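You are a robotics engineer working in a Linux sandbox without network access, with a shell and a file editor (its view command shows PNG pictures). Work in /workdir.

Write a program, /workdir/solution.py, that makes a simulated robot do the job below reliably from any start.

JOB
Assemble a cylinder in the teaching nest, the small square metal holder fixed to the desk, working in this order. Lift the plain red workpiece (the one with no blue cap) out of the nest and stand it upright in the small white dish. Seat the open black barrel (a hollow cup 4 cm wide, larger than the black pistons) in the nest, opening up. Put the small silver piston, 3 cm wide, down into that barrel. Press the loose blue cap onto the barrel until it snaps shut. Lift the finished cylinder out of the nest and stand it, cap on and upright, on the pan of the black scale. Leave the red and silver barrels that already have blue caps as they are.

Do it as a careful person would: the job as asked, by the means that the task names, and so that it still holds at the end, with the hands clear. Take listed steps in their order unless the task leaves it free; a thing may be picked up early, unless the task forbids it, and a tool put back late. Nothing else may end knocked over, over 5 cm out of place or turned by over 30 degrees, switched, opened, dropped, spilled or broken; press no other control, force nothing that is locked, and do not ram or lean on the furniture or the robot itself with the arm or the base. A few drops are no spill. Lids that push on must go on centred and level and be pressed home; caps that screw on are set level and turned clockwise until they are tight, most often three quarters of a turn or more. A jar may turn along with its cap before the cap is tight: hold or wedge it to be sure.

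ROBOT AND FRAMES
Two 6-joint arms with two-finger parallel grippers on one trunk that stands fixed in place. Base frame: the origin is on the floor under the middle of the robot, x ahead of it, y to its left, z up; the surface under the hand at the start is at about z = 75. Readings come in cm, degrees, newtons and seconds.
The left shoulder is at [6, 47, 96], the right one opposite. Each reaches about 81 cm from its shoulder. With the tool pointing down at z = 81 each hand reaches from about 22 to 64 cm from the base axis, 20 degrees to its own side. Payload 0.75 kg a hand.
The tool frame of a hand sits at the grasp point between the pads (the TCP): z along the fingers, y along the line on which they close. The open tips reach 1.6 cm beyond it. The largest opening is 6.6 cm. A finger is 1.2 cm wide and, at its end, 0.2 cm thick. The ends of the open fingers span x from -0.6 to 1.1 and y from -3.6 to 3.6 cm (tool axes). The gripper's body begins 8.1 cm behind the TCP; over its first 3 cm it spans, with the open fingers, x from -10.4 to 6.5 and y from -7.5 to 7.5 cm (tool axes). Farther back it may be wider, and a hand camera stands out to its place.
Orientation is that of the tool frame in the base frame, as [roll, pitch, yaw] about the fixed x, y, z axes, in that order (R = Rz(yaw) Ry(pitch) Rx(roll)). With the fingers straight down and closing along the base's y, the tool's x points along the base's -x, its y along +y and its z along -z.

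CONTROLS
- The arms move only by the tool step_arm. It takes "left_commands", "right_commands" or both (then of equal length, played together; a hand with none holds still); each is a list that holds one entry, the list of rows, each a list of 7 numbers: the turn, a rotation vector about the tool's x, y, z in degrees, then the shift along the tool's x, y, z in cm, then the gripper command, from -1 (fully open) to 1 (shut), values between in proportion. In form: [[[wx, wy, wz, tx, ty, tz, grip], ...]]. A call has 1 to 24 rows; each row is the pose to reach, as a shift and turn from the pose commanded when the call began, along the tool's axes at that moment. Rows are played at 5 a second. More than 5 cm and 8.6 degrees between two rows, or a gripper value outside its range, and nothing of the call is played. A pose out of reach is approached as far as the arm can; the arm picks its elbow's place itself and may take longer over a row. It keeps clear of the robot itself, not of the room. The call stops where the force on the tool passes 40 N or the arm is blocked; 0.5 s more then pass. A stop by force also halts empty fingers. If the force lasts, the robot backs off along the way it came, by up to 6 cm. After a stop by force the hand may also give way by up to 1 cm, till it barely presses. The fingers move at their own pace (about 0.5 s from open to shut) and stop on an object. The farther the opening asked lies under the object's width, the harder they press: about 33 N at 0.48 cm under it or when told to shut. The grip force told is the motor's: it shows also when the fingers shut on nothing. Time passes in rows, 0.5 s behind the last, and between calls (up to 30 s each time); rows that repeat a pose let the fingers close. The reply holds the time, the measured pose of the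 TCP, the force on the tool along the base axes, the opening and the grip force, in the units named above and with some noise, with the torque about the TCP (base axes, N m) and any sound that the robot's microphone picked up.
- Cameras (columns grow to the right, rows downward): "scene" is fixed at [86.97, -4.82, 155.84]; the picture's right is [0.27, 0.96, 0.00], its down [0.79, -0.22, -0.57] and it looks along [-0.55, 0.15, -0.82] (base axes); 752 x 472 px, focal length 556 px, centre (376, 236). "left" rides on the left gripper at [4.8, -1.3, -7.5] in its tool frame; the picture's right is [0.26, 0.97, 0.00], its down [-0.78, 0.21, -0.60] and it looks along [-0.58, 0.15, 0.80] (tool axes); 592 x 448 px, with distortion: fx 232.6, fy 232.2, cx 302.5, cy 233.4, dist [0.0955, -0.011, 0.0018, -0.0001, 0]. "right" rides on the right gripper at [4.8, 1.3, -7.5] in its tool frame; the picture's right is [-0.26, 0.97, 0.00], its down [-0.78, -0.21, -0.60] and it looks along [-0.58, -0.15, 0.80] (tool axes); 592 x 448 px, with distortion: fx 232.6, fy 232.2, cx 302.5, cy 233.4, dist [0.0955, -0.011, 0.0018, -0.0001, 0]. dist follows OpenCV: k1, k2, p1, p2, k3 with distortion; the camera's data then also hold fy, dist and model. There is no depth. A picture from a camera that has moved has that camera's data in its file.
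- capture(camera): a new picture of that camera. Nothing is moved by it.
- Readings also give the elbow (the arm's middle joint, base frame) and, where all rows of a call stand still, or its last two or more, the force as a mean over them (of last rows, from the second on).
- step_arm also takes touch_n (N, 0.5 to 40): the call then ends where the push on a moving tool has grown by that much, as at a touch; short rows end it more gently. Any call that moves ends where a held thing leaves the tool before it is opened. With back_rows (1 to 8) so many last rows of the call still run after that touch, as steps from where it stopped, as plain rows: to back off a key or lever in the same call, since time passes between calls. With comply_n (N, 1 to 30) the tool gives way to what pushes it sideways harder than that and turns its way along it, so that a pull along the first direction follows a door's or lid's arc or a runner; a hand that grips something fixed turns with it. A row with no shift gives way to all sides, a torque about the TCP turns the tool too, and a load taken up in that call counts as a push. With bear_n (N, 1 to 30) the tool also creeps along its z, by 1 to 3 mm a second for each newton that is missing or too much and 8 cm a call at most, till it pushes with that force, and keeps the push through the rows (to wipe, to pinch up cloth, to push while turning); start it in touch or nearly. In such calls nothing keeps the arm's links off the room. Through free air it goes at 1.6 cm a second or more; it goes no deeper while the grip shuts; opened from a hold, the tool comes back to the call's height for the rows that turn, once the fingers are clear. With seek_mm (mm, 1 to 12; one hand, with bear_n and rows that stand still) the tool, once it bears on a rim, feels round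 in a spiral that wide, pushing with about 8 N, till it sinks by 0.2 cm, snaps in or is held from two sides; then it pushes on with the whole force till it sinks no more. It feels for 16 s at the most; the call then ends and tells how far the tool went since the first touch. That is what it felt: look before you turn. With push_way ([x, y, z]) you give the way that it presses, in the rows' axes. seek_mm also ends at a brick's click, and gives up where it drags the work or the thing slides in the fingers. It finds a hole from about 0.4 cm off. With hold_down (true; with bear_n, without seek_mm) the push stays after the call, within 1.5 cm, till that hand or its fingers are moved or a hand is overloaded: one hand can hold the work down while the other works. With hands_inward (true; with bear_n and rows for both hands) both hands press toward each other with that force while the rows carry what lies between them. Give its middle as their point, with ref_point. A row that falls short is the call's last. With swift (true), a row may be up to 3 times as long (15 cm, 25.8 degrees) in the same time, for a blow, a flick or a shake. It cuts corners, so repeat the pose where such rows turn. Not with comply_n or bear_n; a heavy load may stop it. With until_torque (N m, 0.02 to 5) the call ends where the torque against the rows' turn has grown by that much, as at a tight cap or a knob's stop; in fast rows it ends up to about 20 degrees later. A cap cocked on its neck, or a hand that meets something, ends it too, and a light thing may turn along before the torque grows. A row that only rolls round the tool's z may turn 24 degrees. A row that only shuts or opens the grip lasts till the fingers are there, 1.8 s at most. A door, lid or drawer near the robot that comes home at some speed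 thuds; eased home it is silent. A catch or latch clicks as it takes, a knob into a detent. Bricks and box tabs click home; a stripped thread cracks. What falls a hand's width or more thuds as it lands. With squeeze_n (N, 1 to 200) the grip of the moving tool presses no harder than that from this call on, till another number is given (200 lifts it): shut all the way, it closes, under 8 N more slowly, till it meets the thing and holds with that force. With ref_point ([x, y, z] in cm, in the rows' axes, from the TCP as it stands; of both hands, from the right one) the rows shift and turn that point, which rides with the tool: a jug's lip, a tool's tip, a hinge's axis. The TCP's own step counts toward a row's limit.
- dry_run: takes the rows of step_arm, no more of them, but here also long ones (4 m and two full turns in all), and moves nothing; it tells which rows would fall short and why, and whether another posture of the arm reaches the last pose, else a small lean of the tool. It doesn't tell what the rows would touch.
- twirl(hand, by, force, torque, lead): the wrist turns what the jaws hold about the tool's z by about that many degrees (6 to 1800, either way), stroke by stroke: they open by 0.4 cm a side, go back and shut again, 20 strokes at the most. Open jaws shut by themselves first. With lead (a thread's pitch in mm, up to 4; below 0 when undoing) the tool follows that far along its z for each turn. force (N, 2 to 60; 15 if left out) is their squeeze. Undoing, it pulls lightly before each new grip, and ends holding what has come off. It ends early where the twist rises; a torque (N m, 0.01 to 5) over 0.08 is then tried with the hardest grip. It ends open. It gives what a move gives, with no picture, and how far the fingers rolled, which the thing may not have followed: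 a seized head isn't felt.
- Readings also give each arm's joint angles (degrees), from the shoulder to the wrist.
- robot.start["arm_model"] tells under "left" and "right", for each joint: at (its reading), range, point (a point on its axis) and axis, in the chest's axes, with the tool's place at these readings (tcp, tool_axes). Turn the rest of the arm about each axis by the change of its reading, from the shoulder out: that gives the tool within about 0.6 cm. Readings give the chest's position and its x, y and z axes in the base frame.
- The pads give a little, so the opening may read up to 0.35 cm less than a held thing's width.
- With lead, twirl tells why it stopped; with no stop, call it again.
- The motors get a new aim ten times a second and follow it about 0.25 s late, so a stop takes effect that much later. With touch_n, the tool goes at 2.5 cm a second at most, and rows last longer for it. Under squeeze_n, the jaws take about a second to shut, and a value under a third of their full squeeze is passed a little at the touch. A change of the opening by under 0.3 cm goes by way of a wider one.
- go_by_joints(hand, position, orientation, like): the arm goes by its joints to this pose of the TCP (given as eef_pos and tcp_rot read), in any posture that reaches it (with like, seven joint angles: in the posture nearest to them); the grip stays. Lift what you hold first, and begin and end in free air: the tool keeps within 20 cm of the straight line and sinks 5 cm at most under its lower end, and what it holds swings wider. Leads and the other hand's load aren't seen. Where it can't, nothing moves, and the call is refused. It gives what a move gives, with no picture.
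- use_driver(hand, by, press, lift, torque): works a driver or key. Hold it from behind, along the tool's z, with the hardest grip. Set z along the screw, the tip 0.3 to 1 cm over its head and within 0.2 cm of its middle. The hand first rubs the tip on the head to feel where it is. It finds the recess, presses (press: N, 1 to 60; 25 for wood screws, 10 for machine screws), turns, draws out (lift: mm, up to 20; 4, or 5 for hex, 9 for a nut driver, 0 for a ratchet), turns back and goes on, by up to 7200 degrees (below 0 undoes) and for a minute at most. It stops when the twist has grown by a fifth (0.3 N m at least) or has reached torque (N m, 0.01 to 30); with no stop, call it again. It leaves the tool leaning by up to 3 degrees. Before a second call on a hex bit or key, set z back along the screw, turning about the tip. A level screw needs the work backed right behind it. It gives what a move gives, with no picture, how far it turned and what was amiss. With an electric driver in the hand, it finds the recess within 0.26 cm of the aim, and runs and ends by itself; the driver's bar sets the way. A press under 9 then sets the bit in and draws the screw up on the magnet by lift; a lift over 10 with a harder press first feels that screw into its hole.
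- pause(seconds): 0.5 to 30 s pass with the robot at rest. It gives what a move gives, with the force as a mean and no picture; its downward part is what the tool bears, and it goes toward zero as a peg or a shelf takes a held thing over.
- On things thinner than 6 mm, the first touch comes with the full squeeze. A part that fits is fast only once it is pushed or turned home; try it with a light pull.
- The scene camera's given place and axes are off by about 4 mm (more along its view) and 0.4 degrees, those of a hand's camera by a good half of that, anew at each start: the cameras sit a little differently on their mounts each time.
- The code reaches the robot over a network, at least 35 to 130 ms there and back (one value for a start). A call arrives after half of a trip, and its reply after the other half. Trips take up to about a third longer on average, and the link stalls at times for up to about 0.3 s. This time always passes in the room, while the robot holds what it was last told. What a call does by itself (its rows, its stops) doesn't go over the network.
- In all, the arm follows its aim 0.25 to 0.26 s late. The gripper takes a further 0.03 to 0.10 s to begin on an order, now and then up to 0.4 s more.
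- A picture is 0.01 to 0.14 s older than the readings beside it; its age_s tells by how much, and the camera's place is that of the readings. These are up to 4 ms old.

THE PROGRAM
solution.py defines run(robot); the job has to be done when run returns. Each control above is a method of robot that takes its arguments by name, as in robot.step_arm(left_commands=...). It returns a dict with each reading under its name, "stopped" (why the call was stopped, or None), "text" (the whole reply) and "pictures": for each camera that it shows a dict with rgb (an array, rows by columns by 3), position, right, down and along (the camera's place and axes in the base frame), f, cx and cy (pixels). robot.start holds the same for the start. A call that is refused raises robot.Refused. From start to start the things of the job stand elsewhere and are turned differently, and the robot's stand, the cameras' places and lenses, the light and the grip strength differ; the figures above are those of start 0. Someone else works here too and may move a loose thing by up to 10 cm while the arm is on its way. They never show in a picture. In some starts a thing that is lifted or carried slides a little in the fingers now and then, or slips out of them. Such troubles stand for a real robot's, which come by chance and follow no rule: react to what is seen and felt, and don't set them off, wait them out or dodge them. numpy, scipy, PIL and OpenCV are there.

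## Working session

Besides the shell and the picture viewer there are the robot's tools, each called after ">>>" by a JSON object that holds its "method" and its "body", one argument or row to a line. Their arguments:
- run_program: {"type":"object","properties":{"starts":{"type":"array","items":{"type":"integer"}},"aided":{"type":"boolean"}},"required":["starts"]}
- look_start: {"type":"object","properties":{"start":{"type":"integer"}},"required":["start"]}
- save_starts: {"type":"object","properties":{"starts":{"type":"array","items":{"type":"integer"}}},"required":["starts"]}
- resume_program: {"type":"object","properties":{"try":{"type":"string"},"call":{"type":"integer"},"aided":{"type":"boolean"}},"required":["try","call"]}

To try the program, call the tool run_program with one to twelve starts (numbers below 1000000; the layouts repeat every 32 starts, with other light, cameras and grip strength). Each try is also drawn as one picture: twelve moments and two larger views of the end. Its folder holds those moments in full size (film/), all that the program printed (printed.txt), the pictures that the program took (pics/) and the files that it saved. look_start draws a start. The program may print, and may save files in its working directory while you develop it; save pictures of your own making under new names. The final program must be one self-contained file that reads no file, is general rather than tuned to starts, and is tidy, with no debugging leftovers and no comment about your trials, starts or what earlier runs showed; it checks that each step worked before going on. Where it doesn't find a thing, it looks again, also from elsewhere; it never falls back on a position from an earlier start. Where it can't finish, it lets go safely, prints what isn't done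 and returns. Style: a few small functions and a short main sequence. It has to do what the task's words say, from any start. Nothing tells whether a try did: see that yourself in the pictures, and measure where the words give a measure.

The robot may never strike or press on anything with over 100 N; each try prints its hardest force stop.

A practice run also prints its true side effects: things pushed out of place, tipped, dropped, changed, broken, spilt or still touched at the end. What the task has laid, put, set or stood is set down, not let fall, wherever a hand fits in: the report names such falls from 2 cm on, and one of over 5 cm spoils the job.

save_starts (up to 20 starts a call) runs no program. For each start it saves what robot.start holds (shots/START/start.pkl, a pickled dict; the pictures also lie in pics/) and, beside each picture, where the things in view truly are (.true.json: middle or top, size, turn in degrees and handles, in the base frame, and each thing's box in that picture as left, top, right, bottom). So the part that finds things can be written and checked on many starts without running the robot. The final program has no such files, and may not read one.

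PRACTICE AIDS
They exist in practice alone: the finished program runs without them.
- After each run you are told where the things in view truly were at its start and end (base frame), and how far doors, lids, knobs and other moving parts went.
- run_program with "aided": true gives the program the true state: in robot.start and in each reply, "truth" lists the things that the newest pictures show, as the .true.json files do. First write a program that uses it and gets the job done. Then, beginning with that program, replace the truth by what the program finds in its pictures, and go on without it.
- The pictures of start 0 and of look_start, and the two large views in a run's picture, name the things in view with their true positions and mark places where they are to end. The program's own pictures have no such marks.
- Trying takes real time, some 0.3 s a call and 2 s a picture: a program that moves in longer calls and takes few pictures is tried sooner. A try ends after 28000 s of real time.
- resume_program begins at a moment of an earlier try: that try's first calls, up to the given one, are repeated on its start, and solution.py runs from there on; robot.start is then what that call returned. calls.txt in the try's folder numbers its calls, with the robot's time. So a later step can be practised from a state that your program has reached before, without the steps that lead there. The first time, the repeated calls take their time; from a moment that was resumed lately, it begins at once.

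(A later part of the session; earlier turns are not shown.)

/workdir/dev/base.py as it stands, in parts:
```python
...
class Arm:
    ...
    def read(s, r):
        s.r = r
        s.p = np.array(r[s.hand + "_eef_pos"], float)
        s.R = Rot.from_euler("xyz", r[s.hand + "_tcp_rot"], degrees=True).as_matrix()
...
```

```bash
cd /workdir/runs/002_start5 && ls . pics film | head -80; head -c 7000 printed.txt; head -20 calls.txt
```

```text
.:
calls.txt
film
film.png
log.pkl
pics
printed.txt
solution.py

film:
00_0s.png
01_4s.png
02_4s.png
03_10s.png
04_15s.png
05_20s.png
06_20s.png
07_26s.png
08_31s.png
09_37s.png
10_37s.png
11_37s.png

pics:
000_left.json
000_left.png
000_right.json
000_right.png
000_scene.json
000_scene.png
002_right.json
002_right.png
004_right.json
004_right.png
006_right.json
006_right.png
007_scene.json
007_scene.png
014_right.json
014_right.png
019_right.json
019_right.png
027_right.json
027_right.png
031_right.json
031_right.png
039_right.json
039_right.png
043_right.json
043_right.png
047_right.json
047_right.png
049_right.json
049_right.png
053_right.json
053_right.png
055_right.json
055_right.png
058_right.json
058_right.png
060_right.json
060_right.png
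dict_keys(['stopped', 'text', 'clock', 'left_eef_pos', 'left_tcp_rot', 'left_ft_force', 'left_wrist_torque', 'left_finger_gap', 'left_gripper_force', 'left_joint angles', 'left_elbow', 'right_eef_pos', 'right_tcp_rot', 'right_ft_force', 'right_wrist_torque', 'right_finger_gap', 'right_gripper_force', 'right_joint angles', 'right_elbow', 'chest position', 'chest axes', 'truth', 'pictures', 'arm_model'])
[{'name': 'red workpiece', 'centre': [48.5, -1.5, 80.0], 'size': [4.0, 4.0, 2.5], 'yaw': -90.0, 'tilt': 0, 'foot_top_z': [78.8, 81.3]}, {'name': 'white weighing dish', 'top': [32.9, 2.2, 75.2], 'size': [5.8, 5.8], 'yaw': -94.0}, {'name': 'black cylinder barrel', 'centre': [56.8, -17.6, 76.2], 'size': [4.0, 4.0, 2.5], 'yaw': -97.0, 'tilt': 0, 'foot_top_z': [75.0, 77.5]}, {'name': 'teaching nest on the desk', 'top': [48.5, -1.5, 78.8], 'size': [4.6, 4.6], 'yaw': -90.0}, {'name': 'silver piston', 'centre': [59.7, -3.5, 76.4], 'size': [3.0, 3.0, 2.0], 'yaw': -90.0, 'tilt': 0, 'foot_top_z': [75.4, 
dict_keys(['stopped', 'text', 'clock', 'left_eef_pos', 'left_tcp_rot', 'left_ft_force', 'left_wrist_torque', 'left_finger_gap', 'left_gripper_force', 'left_joint angles', 'left_elbow', 'right_eef_pos', 'right_tcp_rot', 'right_ft_force', 'right_wrist_torque', 'right_finger_gap', 'right_gripper_force', 'right_joint angles', 'right_elbow', "right joints allow a turn about the tool's z of", 'chest position', 'chest axes', 'truth', 'pictures']) dict_keys([]) clock: 2.6
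left_eef_pos: [32.81, 13.27, 101.64]
left_tcp_rot: [179.3, -0.5, 179.9]
left_ft_force: [-2.3, 2.5, -1.1]
left_wrist_torque: [-0.02, 0.01, -0.01]
left_finger_gap: 6.6
left_gripper_force: 0.0
left_joint angles: [51.5, 14.9, 0.0, 78.7, 0.0, 87.4, 51.4]
left_elbow: [14.41, 36.48, 123.51]
right_eef_pos: [48.4, -2.07, 92.91]
right_tcp_rot: [-179.5, 34.5, -133.4]
right_ft_force: [-12.7, -13.1, 0.9]
right_wrist_torque: [-0.37, 0.22, 0.0]
right_finger_gap: 6.6
right_gripper_force: 0.2
right_joint angles: [46.9, 33.8, 0.0, 72.1, -1.1, 39.6, 1.0]
right_elbow: [20.8, -31.19, 117.61]
right joints allow a turn about the tool's z of: [170.0, -170.0]
chest position: [0.02, -0.0, 96.0]
chest axes: [[1.0, 0.0, 0.0], [0.0, 1.0, 0.0], [0.0, 0.0, 1.0]]
over cmd [48.5 -1.5 92.8] err [-0.1  -0.57  0.11] rot [0.7 0.5 0.3] J [46.9, 33.8, 0.0, 72.1, -1.1, 39.6, 1.0] F [-12.7, -13.1, 0.9] gap 6.6 None
dict_keys(['stopped', 'text', 'taken', 'truth', 'pictures']) taken
dz cmd [48.5 -1.5 87.8] err [0.36 0.01 0.68] rot [ 0.6 -0.3 -0.1] J [46.9, 38.0, 0.0, 73.9, -1.0, 32.9, 0.6] F [3.8, 3.2, 5.4] gap 6.6 None
dz cmd [48.5 -1.5 84.8] err [0.28 0.1  0.65] rot [ 0.5 -0.3 -0.2] J [47.0, 40.6, 0.0, 75.4, -1.0, 28.8, 0.7] F [3.3, 2.3, 5.7] gap 6.6 None
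side1 cmd [48.35 -1.36 84.8 ] err [0.31 0.02 0.53] rot [ 0.5 -0.3 -0.2] J [47.1, 40.6, 0.0, 75.6, -1.2, 28.5, 1.0] F [3.9, 2.4, 5.5] gap 6.6 None
side2 cmd [48.21 -1.23 84.8 ] err [ 0.28 -0.    0.43] rot [ 0.5 -0.2 -0.1] J [47.4, 40.7, 0.0, 75.7, -1.5, 28.4, 1.4] F [3.3, 2.0, 4.9] gap 6.6 None
side3 cmd [48.06 -1.09 84.8 ] err [ 0.3  -0.04  0.4 ] rot [ 0.5 -0.2 -0.2] J [47.5, 40.7, 0.0, 75.7, -1.6, 28.4, 1.7] F [0.1, -1.7, 4.4] gap 6.6 None
side4 cmd [47.92 -0.95 84.8 ] err [ 0.33 -0.09  0.38] rot [ 0.5 -0.2 -0.2] J [47.7, 40.7, 0.0, 75.8, -1.8, 28.4, 2.0] F [-0.2, -1.6, 3.9] gap 6.6 None
side5 cmd [47.77 -0.82 84.8 ] err [ 0.37 -0.14  0.34] rot [ 0.5 -0.2 -0.2] J [47.8, 40.7, 0.0, 75.8, -2.0, 28.4, 2.3] F [0.4, -0.6, 4.2] gap 6.6 None
side6 cmd [47.62 -0.68 84.8 ] err [ 0.36 -0.11  0.36] rot [ 0.5 -0.2 -0.1] J [48.1, 40.7, 0.0, 75.8, -2.4, 28.4, 2.9] F [-1.1, -2.1, 3.4] gap 6.6 None
side4 cmd [47.92 -0.95 84.8 ] err [0.05 0.17 0.34] rot [ 0.4 -0.1 -0.3] J [48.1, 40.7, 0.0, 75.8, -2.2, 28.4, 2.5] F [-4.1, -3.9, 2.0] gap 6.6 None
side2 cmd [48.21 -1.23 84.8 ] err [0.03 0.16 0.3 ] rot [ 0.3 -0.1 -0.4] J [47.7, 40.7, 0.0, 75.8, -1.7, 28.4, 1.6] F [-0.2, -0.1, 3.7] gap 6.6 None
side0 cmd [48.5 -1.5 84.8] err [0.04 0.16 0.26] rot [ 0.4 -0.1 -0.4] J [47.2, 40.7, 0.0, 75.8, -1.1, 28.4, 0.8] F [0.2, 2.2, 4.3] gap 6.6 None
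out1 cmd [48.64 -1.35 84.8 ] err [-0.05 -0.05  0.17] rot [ 0.4 -0.  -0.4] J [47.1, 40.9, 0.0, 75.7, -1.0, 28.4, 0.6] F [-13.8, -14.7, 2.2] gap 6.6 None
out2 cmd [48.77 -1.21 84.8 ] err [-0.08 -0.06  0.14] rot [ 0.4 -0.  -0.4] J [47.1, 41.2, 0.0, 75.2, -1.0, 28.7, 0.6] F [-13.6, -13.4, 2.1] gap 6.6 None
out3 cmd [48.91 -1.06 84.8 ] err [-0.06 -0.04  0.18] rot [ 0.4 -0.  -0.4] J [47.1, 41.6, 0.0, 74.3, -1.0, 29.1, 0.6] F [-13.8, -15.4, 1.9] gap 6.6 None
out4 cmd [49.05 -0.92 84.8 ] err [-0.11 -0.1   0.14] rot [ 0.4 -0.  -0.4] J [47.1, 41.9, 0.0, 73.8, -1.0, 29.3, 0.6] F [-14.9, -14.4, 1.3] gap 6.6 None
out5 cmd [49.18 -0.77 84.8 ] err [-0.06 -0.07  0.11] rot [ 0.4 -0.  -0.4] J [47.1, 42.4, 0.0, 73.0, -1.0, 29.7, 0.6] F [-14.1, -15.5, 1.0] gap 6.6 None
out6 cmd [49.32 -0.62 84.8 ] err [-0.08 -0.09  0.2 ] rot [ 0.4 -0.  -0.4] J [47.1, 42.6, 0.0, 72.4, -1.0, 30.0, 0.6] F [-15.6, -15.3, 1.3] gap 6.6 None
out4 cmd [49.05 -0.92 84.8 ] err [ 0.04  0.05 -0.14] rot [ 0.3  0.3 -0.4] J [47.1, 42.6, 0.0, 72.9, -1.0, 29.8, 0.6] F [6.8, 7.6, 3.1] gap 6.6 None
out2 cmd [48.77 -1.21 84.8 ] err [-0.06 -0.06 -0.92] rot [ 0.3  1.1 -0.4] J [47.1, 42.6, 0.0, 74.3, -1.0, 29.3, 0.6] F [10.2, 11.7, 0.2] gap 6.6 None
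out0 cmd [48.5 -1.5 84.8] err [-0.22 -0.23 -1.81] rot [ 0.3  1.9 -0.4] J [47.1, 42.6, 0.0, 76.0, -1.0, 28.4, 0.6] F [14.2, 15.8, -3.2] gap 6.6 None
up1 cmd [48.5 -1.5 85. ] err [-0.22 -0.24 -2.02] rot [ 0.3  1.9 -0.4] J [47.1, 42.6, 0.0, 76.0, -1.0, 28.3, 0.6] F [9.1, 10.9, -7.3] gap 6.6 None
up2 cmd [48.5 -1.5 85.2] err [-0.24 -0.26 -2.21] rot [ 0.3  1.9 -0.4] J [47.1, 42.6, 0.0, 76.0, -1.0, 28.4, 0.6] F [8.6, 10.0, -8.1] gap 6.6 None
up3 cmd [48.5 -1.5 85.4] err [-0.22 -0.3  -2.25] rot [ 0.3  2.  -0.4] J [47.1, 42.4, 0.0, 76.0, -1.0, 28.7, 0.6] F [8.8, 9.3, -8.2] gap 6.6 None
up4 cmd [48.5 -1.5 85.6] err [-0.27 -0.32 -2.19] rot [ 0.3  2.  -0.4] J [47.1, 42.0, 0.0, 76.0, -1.0, 29.0, 0.6] F [8.9, 8.7, -8.0] gap 6.6 None
up5 cmd [48.5 -1.5 85.8] err [-0.33 -0.39 -2.42] rot [ 0.4  2.3 -0.4] J [47.1, 42.0, 0.0, 76.0, -1.0, 29.3, 0.6] F [2.8, 3.6, -8.9] gap 6.6 None
up6 cmd [48.5 -1.5 86. ] err [-0.33 -0.4  -2.53] rot [ 0.4  2.4 -0.3] J [47.1, 41.9, 0.0, 76.0, -1.0, 29.6, 0.6] F [0.4, 1.5, -8.9] gap 6.6 None
up4 cmd [48.5 -1.5 85.6] err [-0.28 -0.39 -2.07] rot [ 0.4  2.3 -0.3] J [47.1, 41.9, 0.0, 76.0, -1.0, 29.5, 0.6] F [6.3, 7.3, -4.8] gap 6.6 None
up2 cmd [48.5 -1.5 85.2] err [-0.22 -0.28 -1.57] rot [ 0.4  1.9 -0.3] J [47.1, 41.9, 0.0, 76.0, -1.0, 29.1, 0.6] F [4.9, 5.5, -2.5] gap 6.6 None
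up0 cmd [48.5 -1.5 84.8] err [-0.09 -0.15 -1.05] rot [ 0.4  1.2 -0.3] J [47.1, 41.8, 0.0, 76.0, -1.0, 28.4, 0.6] F [10.9, 11.1, -1.4] gap 6.6 None
piston cmd [59.7 -3.5 89. ] err [-0.21 -0.16  0.18] rot [-0.  -0.  -0.3] J [39.0, 53.3, 0.0, 43.7, 0.0, 48.1, -0.3] F [-22.2, -18.3, -1.2] gap 6.6 None
piston cmd [59.7 -3.5 83. ] err [ 0.01 -0.04  0.6 ] rot [ 0.1 -0.2 -0.2] J [39.0, 57.3, 0.0, 46.6, -0.1, 40.9, -0.2] F [4.3, 3.5, 5.1]1 2.6 s step_arm
2 2.6 s capture
3 3.6 s step_arm
4 3.6 s capture
5 4.4 s step_arm
6 4.4 s capture
7 4.5 s capture
8 5.2 s step_arm
9 6.0 s step_arm
10 6.7 s step_arm
11 7.5 s step_arm
12 8.2 s step_arm
13 9.0 s step_arm
14 9.0 s capture
15 9.8 s step_arm
16 10.5 s step_arm
17 11.3 s step_arm
18 11.3 s capture
19 12.1 s step_arm
20 12.8 s step_arm
```

```bash
cd /workdir/runs/002_start5 && python3 - <<'E'
import cv2,numpy as np
ims=[cv2.imread(f'pics/{n}_right.png') for n in ['002','004','006','047','049','053','055','058','060']]
cv2.imwrite('/workdir/tmp/z.png',np.vstack([np.hstack(ims[k:k+3]) for k in (0,3,6)]))
E
```

```text
(no output)
```

View /workdir/tmp/z.png

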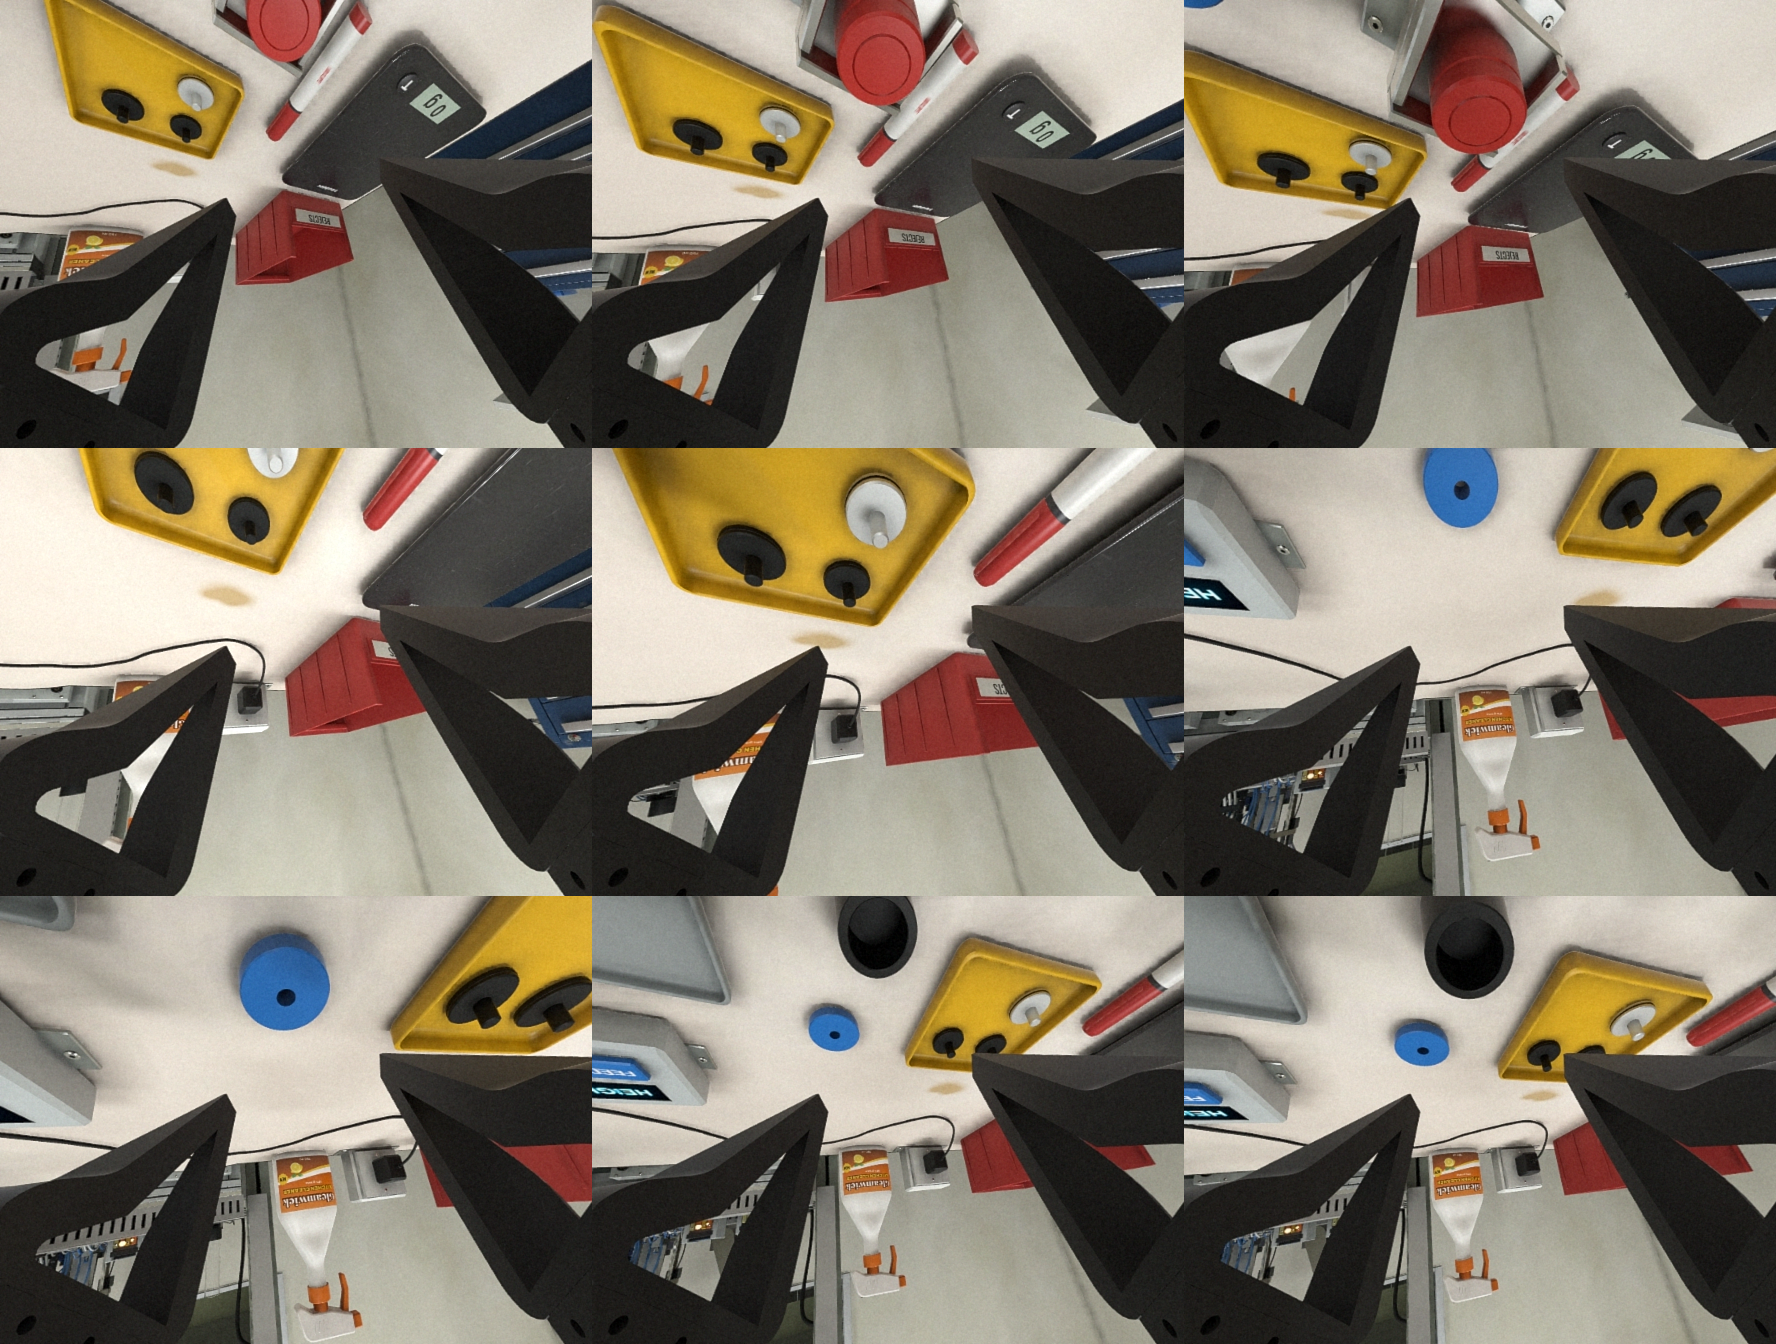

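```bash
cd /workdir/runs/002_start5 && python3 - <<'E'
import cv2,numpy as np
def crop(n,x,y,g=1):
    im=cv2.imread(f'pics/{n}_right.png')[y:y+140,x:x+140]
    im=(255*(im/255.)**g).astype('uint8')
    return cv2.resize(im,None,fx=5,fy=5,interpolation=cv2.INTER_CUBIC)
cv2.imwrite('/workdir/tmp/z.png',np.vstack([np.hstack([crop('049',215,0),crop('060',215,0,0.5)]),np.hstack([crop('055',215,15),crop('006',225,20)])]))
E
```

```text
(no output)
```

View /workdir/tmp/z.png

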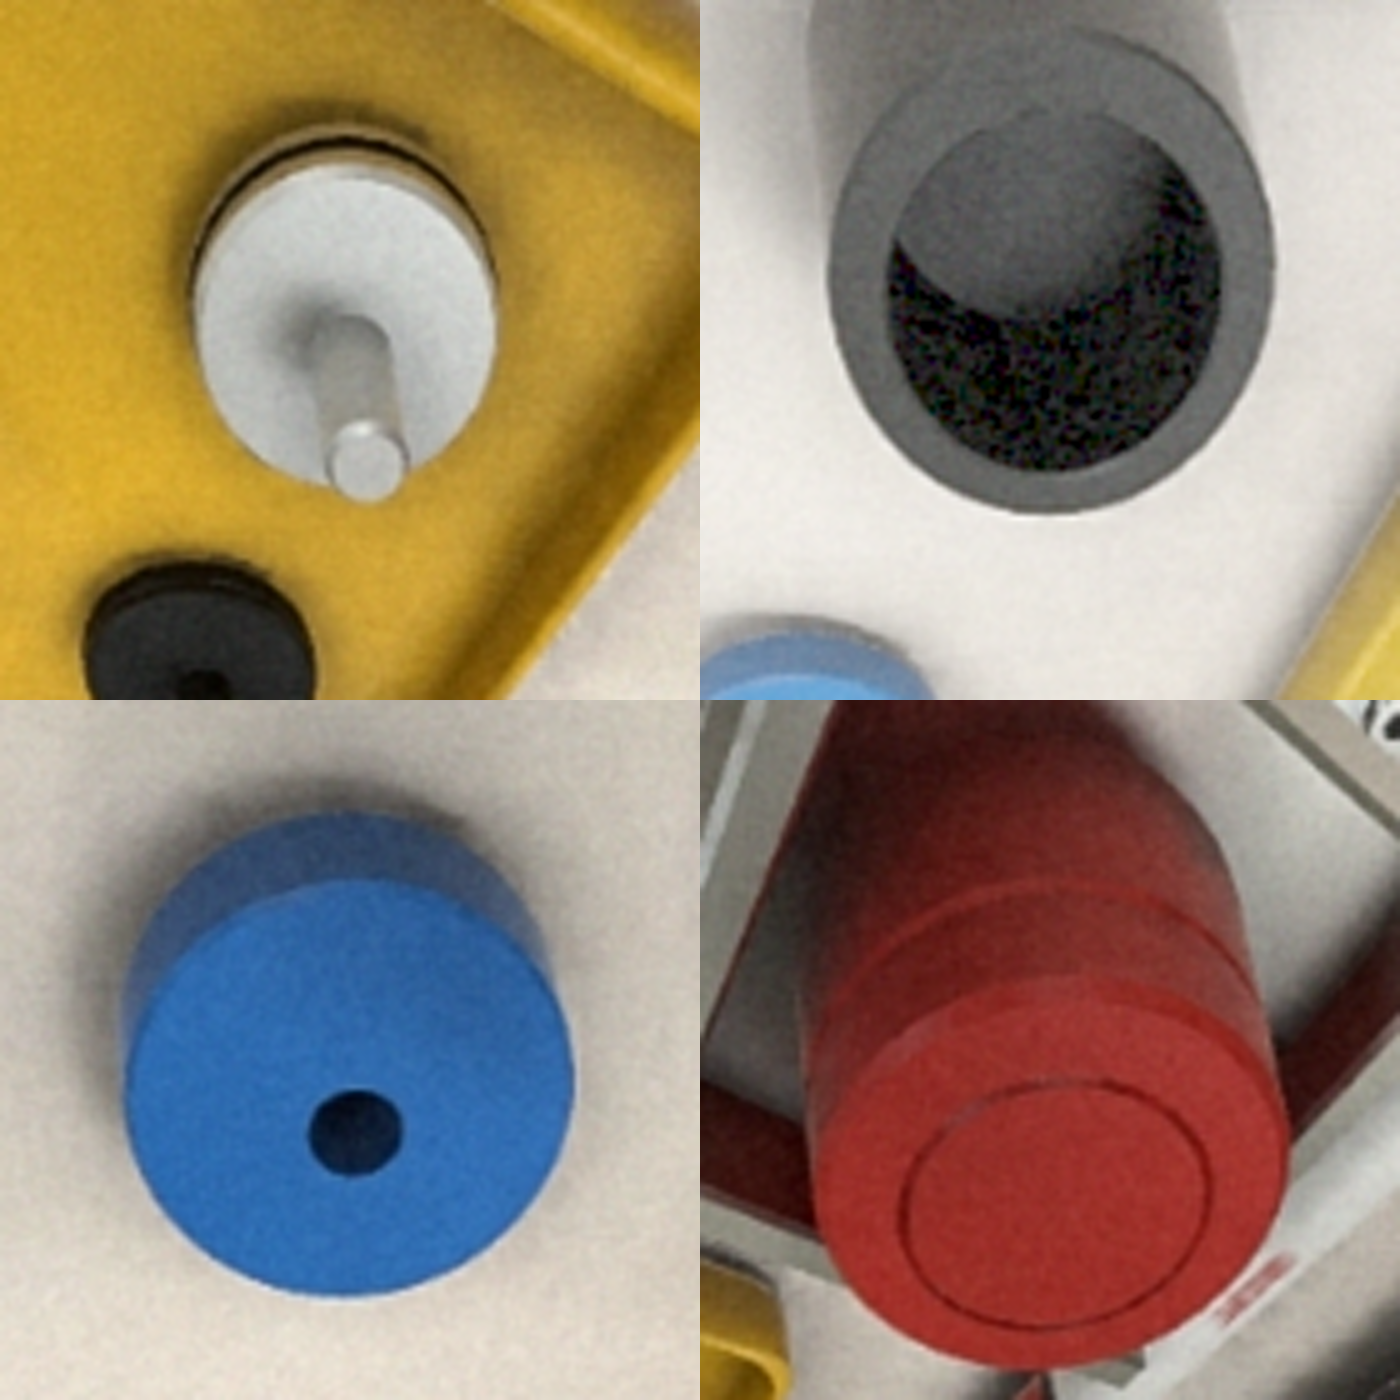

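```bash
cd /workdir && cat > dev/vis.py <<'E'
import numpy as np, cv2, pickle
from scipy.spatial.transform import Rotation as Rot
from scipy.optimize import least_squares
from scipy.ndimage import map_coordinates

class Cam:
    def __init__(s, pic):
        s.pic = pic
        s.rgb = pic["rgb"].astype(np.float32)
        s.p = np.array(pic["position"], float)
        s.R = np.column_stack([pic["right"], pic["down"], pic["along"]])
        u, _, vt = np.linalg.svd(s.R); s.R = u @ vt
        s.f = np.array([pic["f"], pic.get("fy", pic["f"])]); s.c = np.array([pic["cx"], pic["cy"]])
        s.k = np.array(pic.get("dist", np.zeros(5)), float)
    def moved(s, x):
        import copy
        c = copy.copy(s); c.R = Rot.from_rotvec(x[:3]).as_matrix() @ s.R; c.p = s.p + x[3:6]
        return c
    def px(s, P):
        q = (np.asarray(P) - s.p) @ s.R
        x, y = q[..., 0] / q[..., 2], q[..., 1] / q[..., 2]
        k1, k2, p1, p2, k3 = s.k
        r2 = x * x + y * y
        g = 1 + r2 * (k1 + r2 * (k2 + r2 * k3))
        return np.stack([x * g + 2 * p1 * x * y + p2 * (r2 + 2 * x * x), y * g + p1 * (r2 + 2 * y * y) + 2 * p2 * x * y], -1) * s.f + s.c
    def ray(s, uv):
        K = np.array([[s.f[0], 0, s.c[0]], [0, s.f[1], s.c[1]], [0, 0, 1]])
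        q = cv2.undistortPointsIter(np.asarray(uv, float).reshape(-1, 1, 2), K, s.k, None, None, (3, 30, 1e-9)).reshape(-1, 2)
        d = np.c_[q, np.ones(len(q))] @ s.R.T
        return (d / np.linalg.norm(d, axis=1, keepdims=True)).reshape(np.shape(uv)[:-1] + (3,))
    def onz(s, uv, z):
        d = s.ray(uv)
        return s.p + d * ((z - s.p[2]) / d[..., 2])[..., None]

def sample(img, uv):
    uv = np.asarray(uv, np.float32)
    sh = uv.shape[:-1]
    m = uv.reshape(-1, sh[-1], 2)
    out = cv2.remap(img, m[..., 0].copy(), m[..., 1].copy(), cv2.INTER_CUBIC, borderMode=cv2.BORDER_REPLICATE)
    return out.reshape(sh + img.shape[2:])

def ring(C, r, ang):
    return np.asarray(C) + r * np.c_[np.cos(ang), np.sin(ang), np.zeros(len(ang))]

def edges(cam, P, Pn, w, img=None):
    """strongest colour edge along the normal"""
    img = cam.rgb if img is None else img
    a = cam.px(P); t = cam.px(Pn) - a
    n = np.c_[t[:, 1], -t[:, 0]]; n /= np.linalg.norm(n, axis=1, keepdims=True)
    s = np.arange(-w - 1, w + 1.01, 0.25)
    tt = np.c_[-n[:, 1], n[:, 0]]
    prof = sum(sample(img, a[:, None] + s[None, :, None] * n[:, None] + o * tt[:, None]) for o in (-1, 0, 1)) / 3
    if prof.ndim == 2: prof = prof[..., None]
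    g = np.linalg.norm(prof[:, 6:] - prof[:, :-6], axis=2); s = s[3:-3]
    k = np.argmax(g * (1 - 0.4 * (s / w) ** 2), 1)
    k = np.clip(k, 2, len(s) - 3); i = np.arange(len(k))
    d = (g[i, k + 2] - g[i, k - 2]) / np.maximum(2 * (2 * g[i, k] - g[i, k + 2] - g[i, k - 2]), 1e-3)
    off = s[k] + np.clip(d, -1, 1) * 0.5
    H, W = img.shape[:2]
    ok = (a[:, 0] > 3) & (a[:, 1] > 3) & (a[:, 0] < W - 4) & (a[:, 1] < H - 4)
    return a + off[:, None] * n, n, g[i, k] * ok
E
cat > tmp/a1.py <<'E'
import sys; sys.path.insert(0,'/workdir/dev')
from vis import *
L=pickle.load(open('/workdir/runs/002_start5/log.pkl','rb'))
A=np.linspace(0,2*np.pi,72,endpoint=False)
circ={'cap':([65,-19,76.1],1.95),'barrel':([56.8,-17.6,77.5],2.0),'bore':([56.8,-17.6,77.5],1.5),'pist':([59.7,-3.5,75.95],1.47),'bp1':([64.3,-3.5,75.95],1.47),'bp2':([64.3,-8.5,75.95],1.47),'red':([48.5,-1.5,81.3],1.9),
'c1':([50,-11,78.3],1.95),'c2':([50,-19,78.3],1.95)}
ims=[]
for l in L:
    if 'cam' in l and l['cam']=='right' and l['tag'] in ('over','dz9','dz6','pistonhi','piston','caphi','cap','barrelhi','barrel'):
        c=Cam(l['r']['pictures']['right'])
        im=c.pic['rgb'][:,:,::-1].copy()
        for n,(C,r) in circ.items():
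            P=ring(C,r,A)
            if (((P-c.p)@c.R)[:,2]<2).any(): continue
            cv2.polylines(im,[(c.px(P)*16).astype(np.int32)],True,(0,255,0),1,cv2.LINE_AA,4)
        ims.append(im[:250])
cv2.imwrite('/workdir/tmp/z.png',np.vstack([np.hstack(ims[k:k+3]) for k in (0,3,6)]))
E
python3 tmp/a1.py
```

```text
(no output)
```

View /workdir/tmp/z.png

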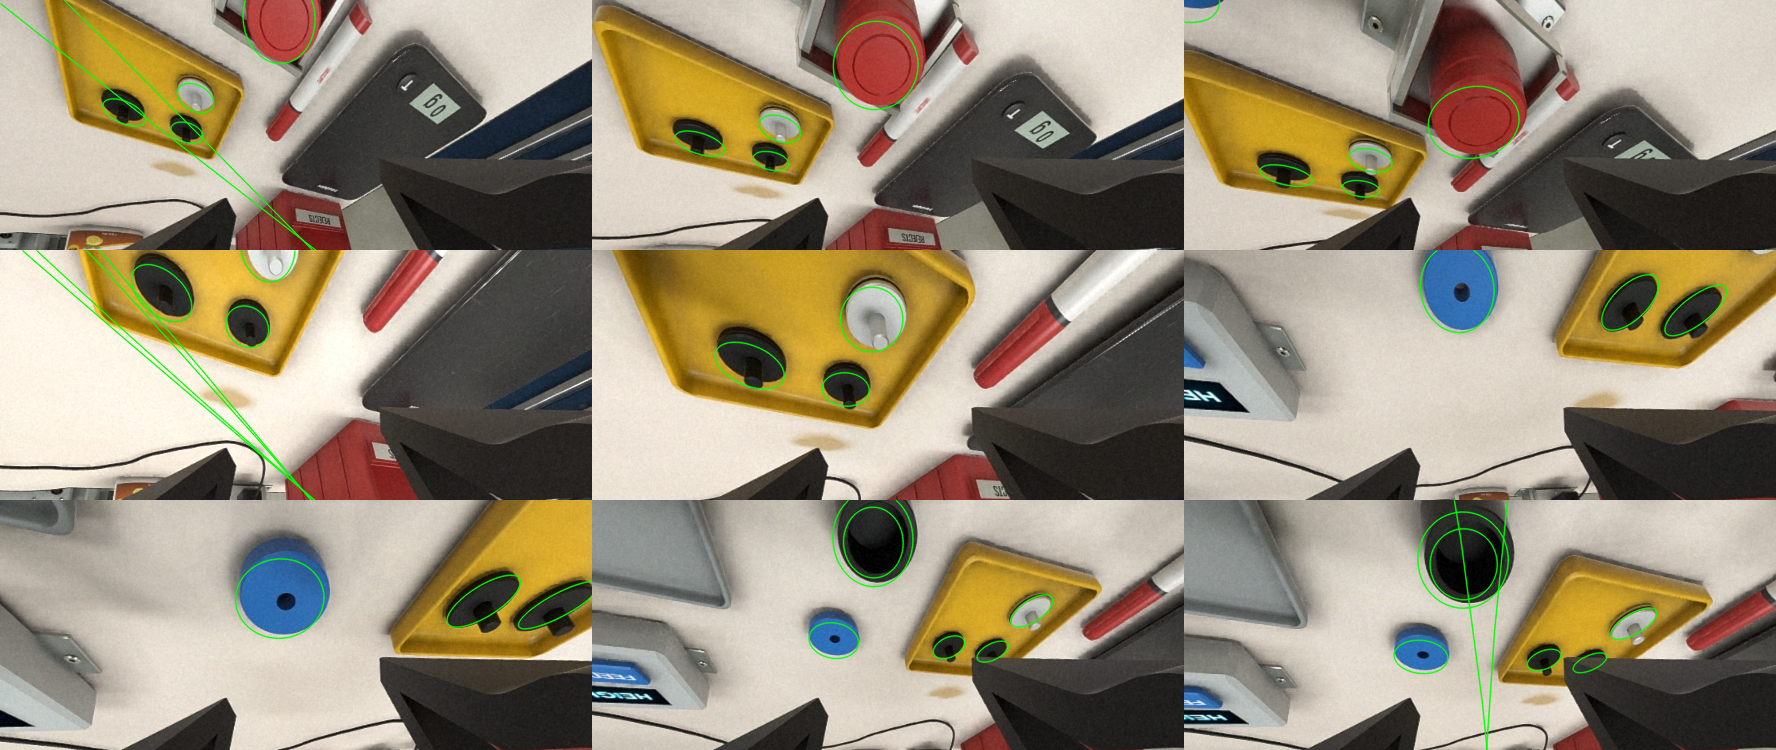

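```bash
cd /workdir && cat > tmp/a2.py <<'E'
import sys; sys.path.insert(0,'/workdir/dev')
from vis import *
L=pickle.load(open('/workdir/runs/002_start5/log.pkl','rb'))
pics={l['tag']:Cam(l['r']['pictures']['right']) for l in L if l.get('cam')=='right'}
use={'pistonhi':['pist','rod','bp1','bp2'],'piston':['pist','rod','bp1','bp2'],'caphi':['cap','hole','bp1','bp2'],'cap':['cap','hole','bp1','bp2'],
 'barrelhi':['barrel','bore','cap','pist','bp2'],'barrel':['barrel','bore','cap','pist','bp2'],'over':['red','groove','pist','bp1','bp2'],'dz9':['red','groove','pist','bp1','bp2'],'dz6':['red','groove','pist','bp1','bp2']}
D0=dict(rcap=1.95,zcap=76.1,rhole=0.4,bx=56.8,by=-17.6,rb=2.0,rbore=1.5,rp=1.47,zp=75.95,rrod=0.33,rbp=1.47,rred=1.9,rg=1.25)
keys=list(D0)
def model(n,D):
    return {'cap':([65,-19,D['zcap']],D['rcap'],180),'hole':([65,-19,D['zcap']],D['rhole'],180),'barrel':([D['bx'],D['by'],77.5],D['rb'],90),'bore':([D['bx'],D['by'],77.5],D['rbore'],110),
    'pist':([59.7,-3.5,D['zp']],D['rp'],180),'rod':([59.7,-3.5,77.4],D['rrod'],80),'bp1':([64.3,-3.5,D['zp']],D['rbp'],80),'bp2':([64.3,-8.5,D['zp']],D['rbp'],80),'red':([48.5,-1.5,81.3],D['rred'],70),'groove':([48.5,-1.5,81.3],D['rg'],180)}[n]
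tags=list(use)
x=np.r_[np.zeros(6*len(tags)),[D0[k] for k in keys]]
for it,w in enumerate([6,5,4,3,2,2,1.5]):
    D=dict(zip(keys,x[6*len(tags):])); obs=[]
    for i,t in enumerate(tags):
        c=pics[t].moved(x[6*i:6*i+6])
        for n in use[t]:
            if n=='groove': continue
            C,r,arc=model(n,D); a0=np.arctan2(C[1]-c.p[1],C[0]-c.p[0])
            A=a0+np.radians(np.linspace(-arc,arc,int(max(12,arc/3*min(1,r)))))
            if it<2 and n in('rod','hole'): continue
            e,nn,g=edges(c,ring(C,r,A),ring(C,r,A+0.01),w)
            ok=g>12
            obs.append((i,n,A[ok],e[ok],nn[ok]))
    def res(x):
        D=dict(zip(keys,x[6*len(tags):])); out=[]
        cs=[pics[t].moved(x[6*i:6*i+6]) for i,t in enumerate(tags)]
        for i,n,A,e,nn in obs:
            C,r,_=model(n,D); out.append(((cs[i].px(ring(C,r,A))-e)*nn).sum(1))
        out.append((x[6*len(tags):]-[D0[k] for k in keys])*(30 if it<3 else 1))
        out.append(x[:6*len(tags)]*np.tile([10,10,10,.5,.5,.5],len(tags)))
        return np.concatenate(out)
    s=least_squares(res,x,loss='cauchy',f_scale=max(0.3,w/4),max_nfev=15); x=s.x
print(dict(zip(keys,x[6*len(tags):].round(3))), np.median(abs(s.fun)))
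ims=[]
for i,t in enumerate(tags):
    c=pics[t].moved(x[6*i:6*i+6])
    print(t,np.degrees(x[6*i:6*i+3]).round(2),x[6*i+3:6*i+6].round(2))
    im=cv2.resize(c.pic['rgb'][:200,100:500,::-1],None,fx=1.5,fy=1.5,interpolation=cv2.INTER_CUBIC)
    for j,n,A,e,nn in obs:
        if j==i:
            for q in e: cv2.circle(im,tuple(((q-[100,0]+.5)*1.5-.5).round().astype(int)),0,(0,255,0),-1)
    ims.append(im)
cv2.imwrite('/workdir/tmp/z.png',np.vstack([np.hstack(ims[k:k+3]) for k in (0,3,6)]))
E
python3 tmp/a2.py
```

```text
{'rcap': np.float64(1.99), 'zcap': np.float64(75.916), 'rhole': np.float64(0.429), 'bx': np.float64(56.661), 'by': np.float64(-17.503), 'rb': np.float64(1.995), 'rbore': np.float64(1.508), 'rp': np.float64(1.464), 'zp': np.float64(75.809), 'rrod': np.float64(0.315), 'rbp': np.float64(1.426), 'rred': np.float64(1.987), 'rg': np.float64(1.25)} 0.1413040931759703
pistonhi [-0.5   0.86  1.5 ] [ 0.46 -0.29  0.22]
piston [-0.55  0.6   1.26] [ 0.39 -0.22  0.22]
caphi [-0.22 -1.61  1.56] [-0.27 -0.37 -0.22]
cap [-0.47  0.03  1.44] [ 0.18 -0.35  0.05]
barrelhi [-0.94  0.25  0.75] [0.13 0.01 0.27]
barrel [-1.07  0.35  0.66] [ 0.16 -0.03  0.3 ]
over [-0.29  0.45  1.46] [ 0.41 -0.34  0.36]
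dz9 [-0.22  0.48  1.46] [ 0.41 -0.34  0.39]
dz6 [-0.3   0.62  1.69] [ 0.38 -0.41  0.44]
```

```bash
cd /workdir && cat > tmp/a3.py <<'E'
import sys; sys.path.insert(0,'/workdir/dev')
from vis import *
L=pickle.load(open('/workdir/runs/002_start5/log.pkl','rb'))
out=[]
for i,l in enumerate(L):
    if l.get('cam')=='right' and l['tag']=='cap':
        c=Cam(l['r']['pictures']['right']); r=L[i-1]['r']
p=np.array(r['right_eef_pos']); R=Rot.from_euler('xyz',r['right_tcp_rot'],degrees=True).as_matrix()
print('cam in tool',R.T@(c.p-p), (R.T@c.R).round(4))
for y in (3.3,-3.3):
    xs=np.arange(-3,3,0.01); zs=np.arange(-4,3,0.01)
    X,Z=np.meshgrid(xs,zs)
    P=p+np.stack([X,np.full_like(X,y),Z],-1)@R.T
    im=sample(c.rgb,c.px(P)); im=(255*(im.clip(0,255)/255)**0.5).astype('uint8')[:,:,::-1].copy()
    for x in range(-3,3): cv2.line(im,(int((x+3)*100),0),(int((x+3)*100),700),(0,255,0) if x==0 else (255,200,0),1)
    for z in range(-4,3): cv2.line(im,(0,int((z+4)*100)),(600,int((z+4)*100)),(0,255,0) if z==0 else (255,200,0),1)
    out.append(im)
cv2.imwrite('/workdir/tmp/z.png',np.hstack(out))
E
python3 tmp/a3.py
cat > dev/kin.py <<'E'
class Kin:
    IDX = [0, 1, 3, 4, 5, 6]
    def __init__(s, start, hand):
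        m = start["arm_model"][hand]
        s.q0 = np.array(m["at"])[s.IDX]
        chest, axes = np.array(start["chest position"]), np.array(start["chest axes"]).T
        s.pt = np.array(m["point"])[s.IDX] @ axes.T + chest
        s.ax = np.array(m["axis"])[s.IDX] @ axes.T
        s.ax /= np.linalg.norm(s.ax, axis=1, keepdims=True)
        s.p0 = axes @ m["tcp"] + chest
        s.R0 = Rot.from_matrix(axes @ np.array(m["tool_axes"]).T).as_matrix()
    def fk(s, q):
        R, t, pts, axs = np.eye(3), np.zeros(3), [], []
        turns = Rot.from_rotvec(s.ax * np.radians(q - s.q0)[:, None]).as_matrix()
        for pt, ax, T in zip(s.pt, s.ax, turns):
            pts.append(R @ pt + t); axs.append(R @ ax)
            R, t = R @ T, t + R @ (pt - T @ pt)
        p = R @ s.p0 + t
        axs = np.array(axs)
        return p, R @ s.R0, np.radians(np.c_[np.cross(axs, p - np.array(pts)), axs].T)
    def ik(s, p, R, q):
        q = np.array(q, float)
        for _ in range(60):
            a, A, J = s.fk(q)
            e = np.r_[p - a, Rot.from_matrix(R @ A.T).as_rotvec()]
            if np.abs(e).max() < 1e-6: break
            d = np.linalg.lstsq(J, e, rcond=1e-7)[0]
            q += d * min(1, 10 / np.abs(d).max())
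        return q
E
cat > tmp/a4.py <<'E'
import sys; sys.path.insert(0,'/workdir/dev')
from vis import *
exec(open('/workdir/dev/kin.py').read())
np.set_printoptions(suppress=True,linewidth=200)
st=pickle.load(open('/workdir/shots/5/start.pkl','rb'))
K=Kin(st,'right')
L=pickle.load(open('/workdir/runs/002_start5/log.pkl','rb'))
for l in L:
    if 'cp' in l:
        r=l['r']; q=np.array(r['right_joint angles'])[K.IDX]
        p=np.array(r['right_eef_pos']); R=Rot.from_euler('xyz',r['right_tcp_rot'],degrees=True).as_matrix()
        qr=K.ik(p,R,q); qc=K.ik(l['cp'],l['cR'],q)
        print(qr.round(2),(qr-q).round(1),'lag',(qc-qr).round(2))
E
python3 tmp/a4.py
```

```text
cam in tool [ 4.8113941   1.27867723 -7.4861119 ] [[-0.2569 -0.7764 -0.5755]
 [ 0.9664 -0.205  -0.1549]
 [ 0.0023 -0.596   0.803 ]]
[46.89 33.77 72.18 -1.04 39.6   0.99] [-0.  -0.   0.1  0.1 -0.  -0. ] lag [ 0.08  0.83 -1.04  1.02 -0.3  -1.01]
[46.93 37.96 73.96 -1.1  32.83  0.73] [ 0.  -0.   0.1 -0.1 -0.1  0.1] lag [ 0.05  0.17  0.96  1.08 -0.84 -0.75]
[47.   40.56 75.46 -1.   28.73  0.66] [ 0.  -0.   0.1  0.  -0.1 -0. ] lag [-0.03  0.21  0.85  0.98 -0.77 -0.68]
[47.14 40.6  75.64 -1.18 28.51  0.94] [ 0.  -0.   0.   0.   0.  -0.1] lag [ 0.06  0.18  0.67  0.89 -0.55 -0.53]
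[47.39 40.66 75.69 -1.6  28.51  1.59] [-0.  -0.  -0.  -0.1  0.1  0.2] lag [ 0.03  0.12  0.61  1.03 -0.54 -0.76]
[47.55 40.66 75.75 -1.68 28.44  1.71] [ 0.1 -0.   0.1 -0.1  0.   0. ] lag [ 0.1   0.12  0.54  0.83 -0.47 -0.45]
[47.71 40.67 75.79 -1.87 28.41  2.02] [ 0.  -0.  -0.  -0.1  0.   0. ] lag [ 0.16  0.12  0.5   0.75 -0.43 -0.32]
[47.86 40.68 75.85 -2.06 28.34  2.31] [ 0.1 -0.   0.1 -0.1 -0.1  0. ] lag [ 0.24  0.12  0.42  0.67 -0.35 -0.19]
[48.15 40.7  75.77 -2.52 28.41  3.03] [ 0.  -0.  -0.  -0.1  0.   0.1] lag [ 0.18  0.11  0.48  0.85 -0.41 -0.48]
[48.12 40.75 75.68 -2.23 28.55  2.58] [ 0.   0.  -0.1 -0.   0.1  0.1] lag [-0.24  0.04  0.61  1.11 -0.57 -0.89]
[47.65 40.72 75.81 -1.56 28.42  1.53] [-0.   0.   0.   0.1  0.  -0.1] lag [-0.23  0.06  0.49  0.99 -0.45 -0.69]
[47.24 40.77 75.81 -1.27 28.37  0.93] [ 0.   0.1  0.  -0.2 -0.   0.1] lag [-0.26  0.01  0.49  1.25 -0.41 -0.95]
[47.15 40.86 75.77 -1.16 28.41  0.77] [ 0.1 -0.   0.1 -0.2  0.   0.2] lag [-0.18  0.28 -0.17  1.15 -0.11 -0.79]
[47.17 41.2  75.21 -1.17 28.64  0.79] [ 0.1 -0.   0.  -0.2 -0.1  0.2] lag [-0.19  0.32 -0.31  1.16 -0.01 -0.81]
[47.17 41.6  74.36 -1.16 29.09  0.77] [ 0.1 -0.   0.1 -0.2 -0.   0.2] lag [-0.19  0.3  -0.18  1.14 -0.12 -0.79]
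[47.15 41.86 73.94 -1.13 29.24  0.74] [ 0.1 -0.   0.1 -0.1 -0.1  0.1] lag [-0.18  0.41 -0.49  1.12  0.08 -0.76]
[47.14 42.37 73.03 -1.11 29.64  0.7 ] [ 0.  -0.   0.  -0.1 -0.1  0.1] lag [-0.17  0.28 -0.31  1.09  0.02 -0.72]
[47.14 42.63 72.34 -1.09 30.07  0.69] [ 0.   0.  -0.1 -0.1  0.1  0.1] lag [-0.17  0.41 -0.36  1.08 -0.05 -0.71]
[47.11 42.63 72.94 -0.86 29.78  0.46] [ 0.   0.   0.   0.1 -0.  -0.1] lag [-0.13 -0.36  0.51  0.85 -0.46 -0.48]
[47.11 42.6  74.32 -0.89 29.22  0.49] [ 0.   0.   0.   0.1 -0.1 -0.1] lag [-0.14 -1.09  0.58  0.88 -0.59 -0.51]
[47.12 42.59 75.94 -0.93 28.42  0.53] [ 0.  -0.  -0.1  0.1  0.  -0.1] lag [-0.14 -1.81  0.37  0.91 -0.46 -0.55]
[47.11 42.58 75.97 -0.92 28.39  0.52] [ 0.  -0.  -0.   0.1  0.1 -0.1] lag [-0.14 -2.    0.27  0.9  -0.17 -0.53]
[47.11 42.52 76.06 -0.92 28.36  0.52] [ 0.  -0.1  0.1  0.1 -0.  -0.1] lag [-0.14 -2.12  0.09  0.91  0.13 -0.54]
[47.06 42.37 75.97 -0.86 28.7   0.42] [-0.  -0.  -0.   0.1  0.  -0.2] lag [-0.09 -2.15  0.11  0.84  0.04 -0.44]
[47.09 42.03 76.07 -0.88 28.95  0.46] [-0.   0.   0.1  0.1 -0.1 -0.1] lag [-0.12 -1.99 -0.07  0.87  0.06 -0.48]
[47.09 41.99 76.08 -0.87 29.28  0.45] [-0.  -0.   0.1  0.1 -0.  -0.2] lag [-0.11 -2.14 -0.16  0.86 -0.   -0.47]
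[47.1  41.93 75.97 -0.99 29.55  0.64] [ 0.  0. -0.  0. -0.  0.] lag [-0.13 -2.25 -0.14  0.97 -0.01 -0.66]
[47.07 41.91 75.91 -0.95 29.52  0.58] [-0.   0.  -0.1  0.   0.  -0. ] lag [-0.09 -1.87  0.09  0.94 -0.51 -0.6 ]
[47.1  41.89 75.89 -1.   29.16  0.66] [ 0.  -0.  -0.1  0.   0.1  0.1] lag [-0.13 -1.49  0.27  0.98 -0.68 -0.67]
[47.09 41.87 75.96 -1.01 28.41  0.67] [-0.   0.1 -0.  -0.   0.   0.1] lag [-0.12 -1.1   0.34  0.99 -0.45 -0.68]
[47.08 39.21 74.7  -0.77 33.53  0.32] [-0.   0.   0.   0.1 -0.1 -0.1] lag [-0.1  -2.03 -0.52  0.75  0.15 -0.34]
[39.03 53.29 43.62  0.02 48.14 -0.37] [ 0.  -0.  -0.1  0.   0.  -0.1] lag [ 0.    1.01 -1.61 -0.03  0.6   0.34]
[39.02 57.34 46.64 -0.14 40.87 -0.09] [ 0.   0.   0.  -0.  -0.   0.1] lag [ 0.01  0.68 -0.24  0.13 -0.24  0.06]
[39.04 56.21 43.41 -0.15 48.02 -0.09] [ 0.   0.   0.  -0.  -0.1  0. ] lag [-0.01 -1.92 -1.4   0.14  0.72  0.06]
[25.59 45.71 61.9  -0.07 39.73  0.08] [-0.   0.   0.1 -0.1 -0.1  0.2] lag [-0.18 -2.09  0.41  0.06 -0.62 -0.11]
[25.48 49.86 65.14  0.35 29.95 -0.45] [-0.  -0.   0.   0.1 -0.1 -0.3] lag [-0.07  0.51  0.54 -0.36 -0.96  0.43]
[25.48 46.26 62.29  0.26 39.19 -0.35] [-0.  -0.  -0.   0.1 -0.  -0.1] lag [-0.08 -2.64  0.02 -0.27 -0.08  0.32]
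[29.7  33.01 84.69  0.42 29.45 -0.41] [-0.  0. -0.  0.  0. -0.] lag [ 0.38 -2.38  1.24 -0.43 -0.96  0.39]
[29.89 35.21 86.9   0.25 22.64 -0.12] [-0.   0.  -0.1  0.   0.  -0. ] lag [ 0.19  0.26  1.24 -0.26 -1.2   0.11]
[29.9  28.9  81.99  0.26 36.45 -0.18] [-0.  -0.   0.1  0.1 -0.  -0.1] lag [ 0.18 -2.06  0.05 -0.27 -0.29  0.15]
```

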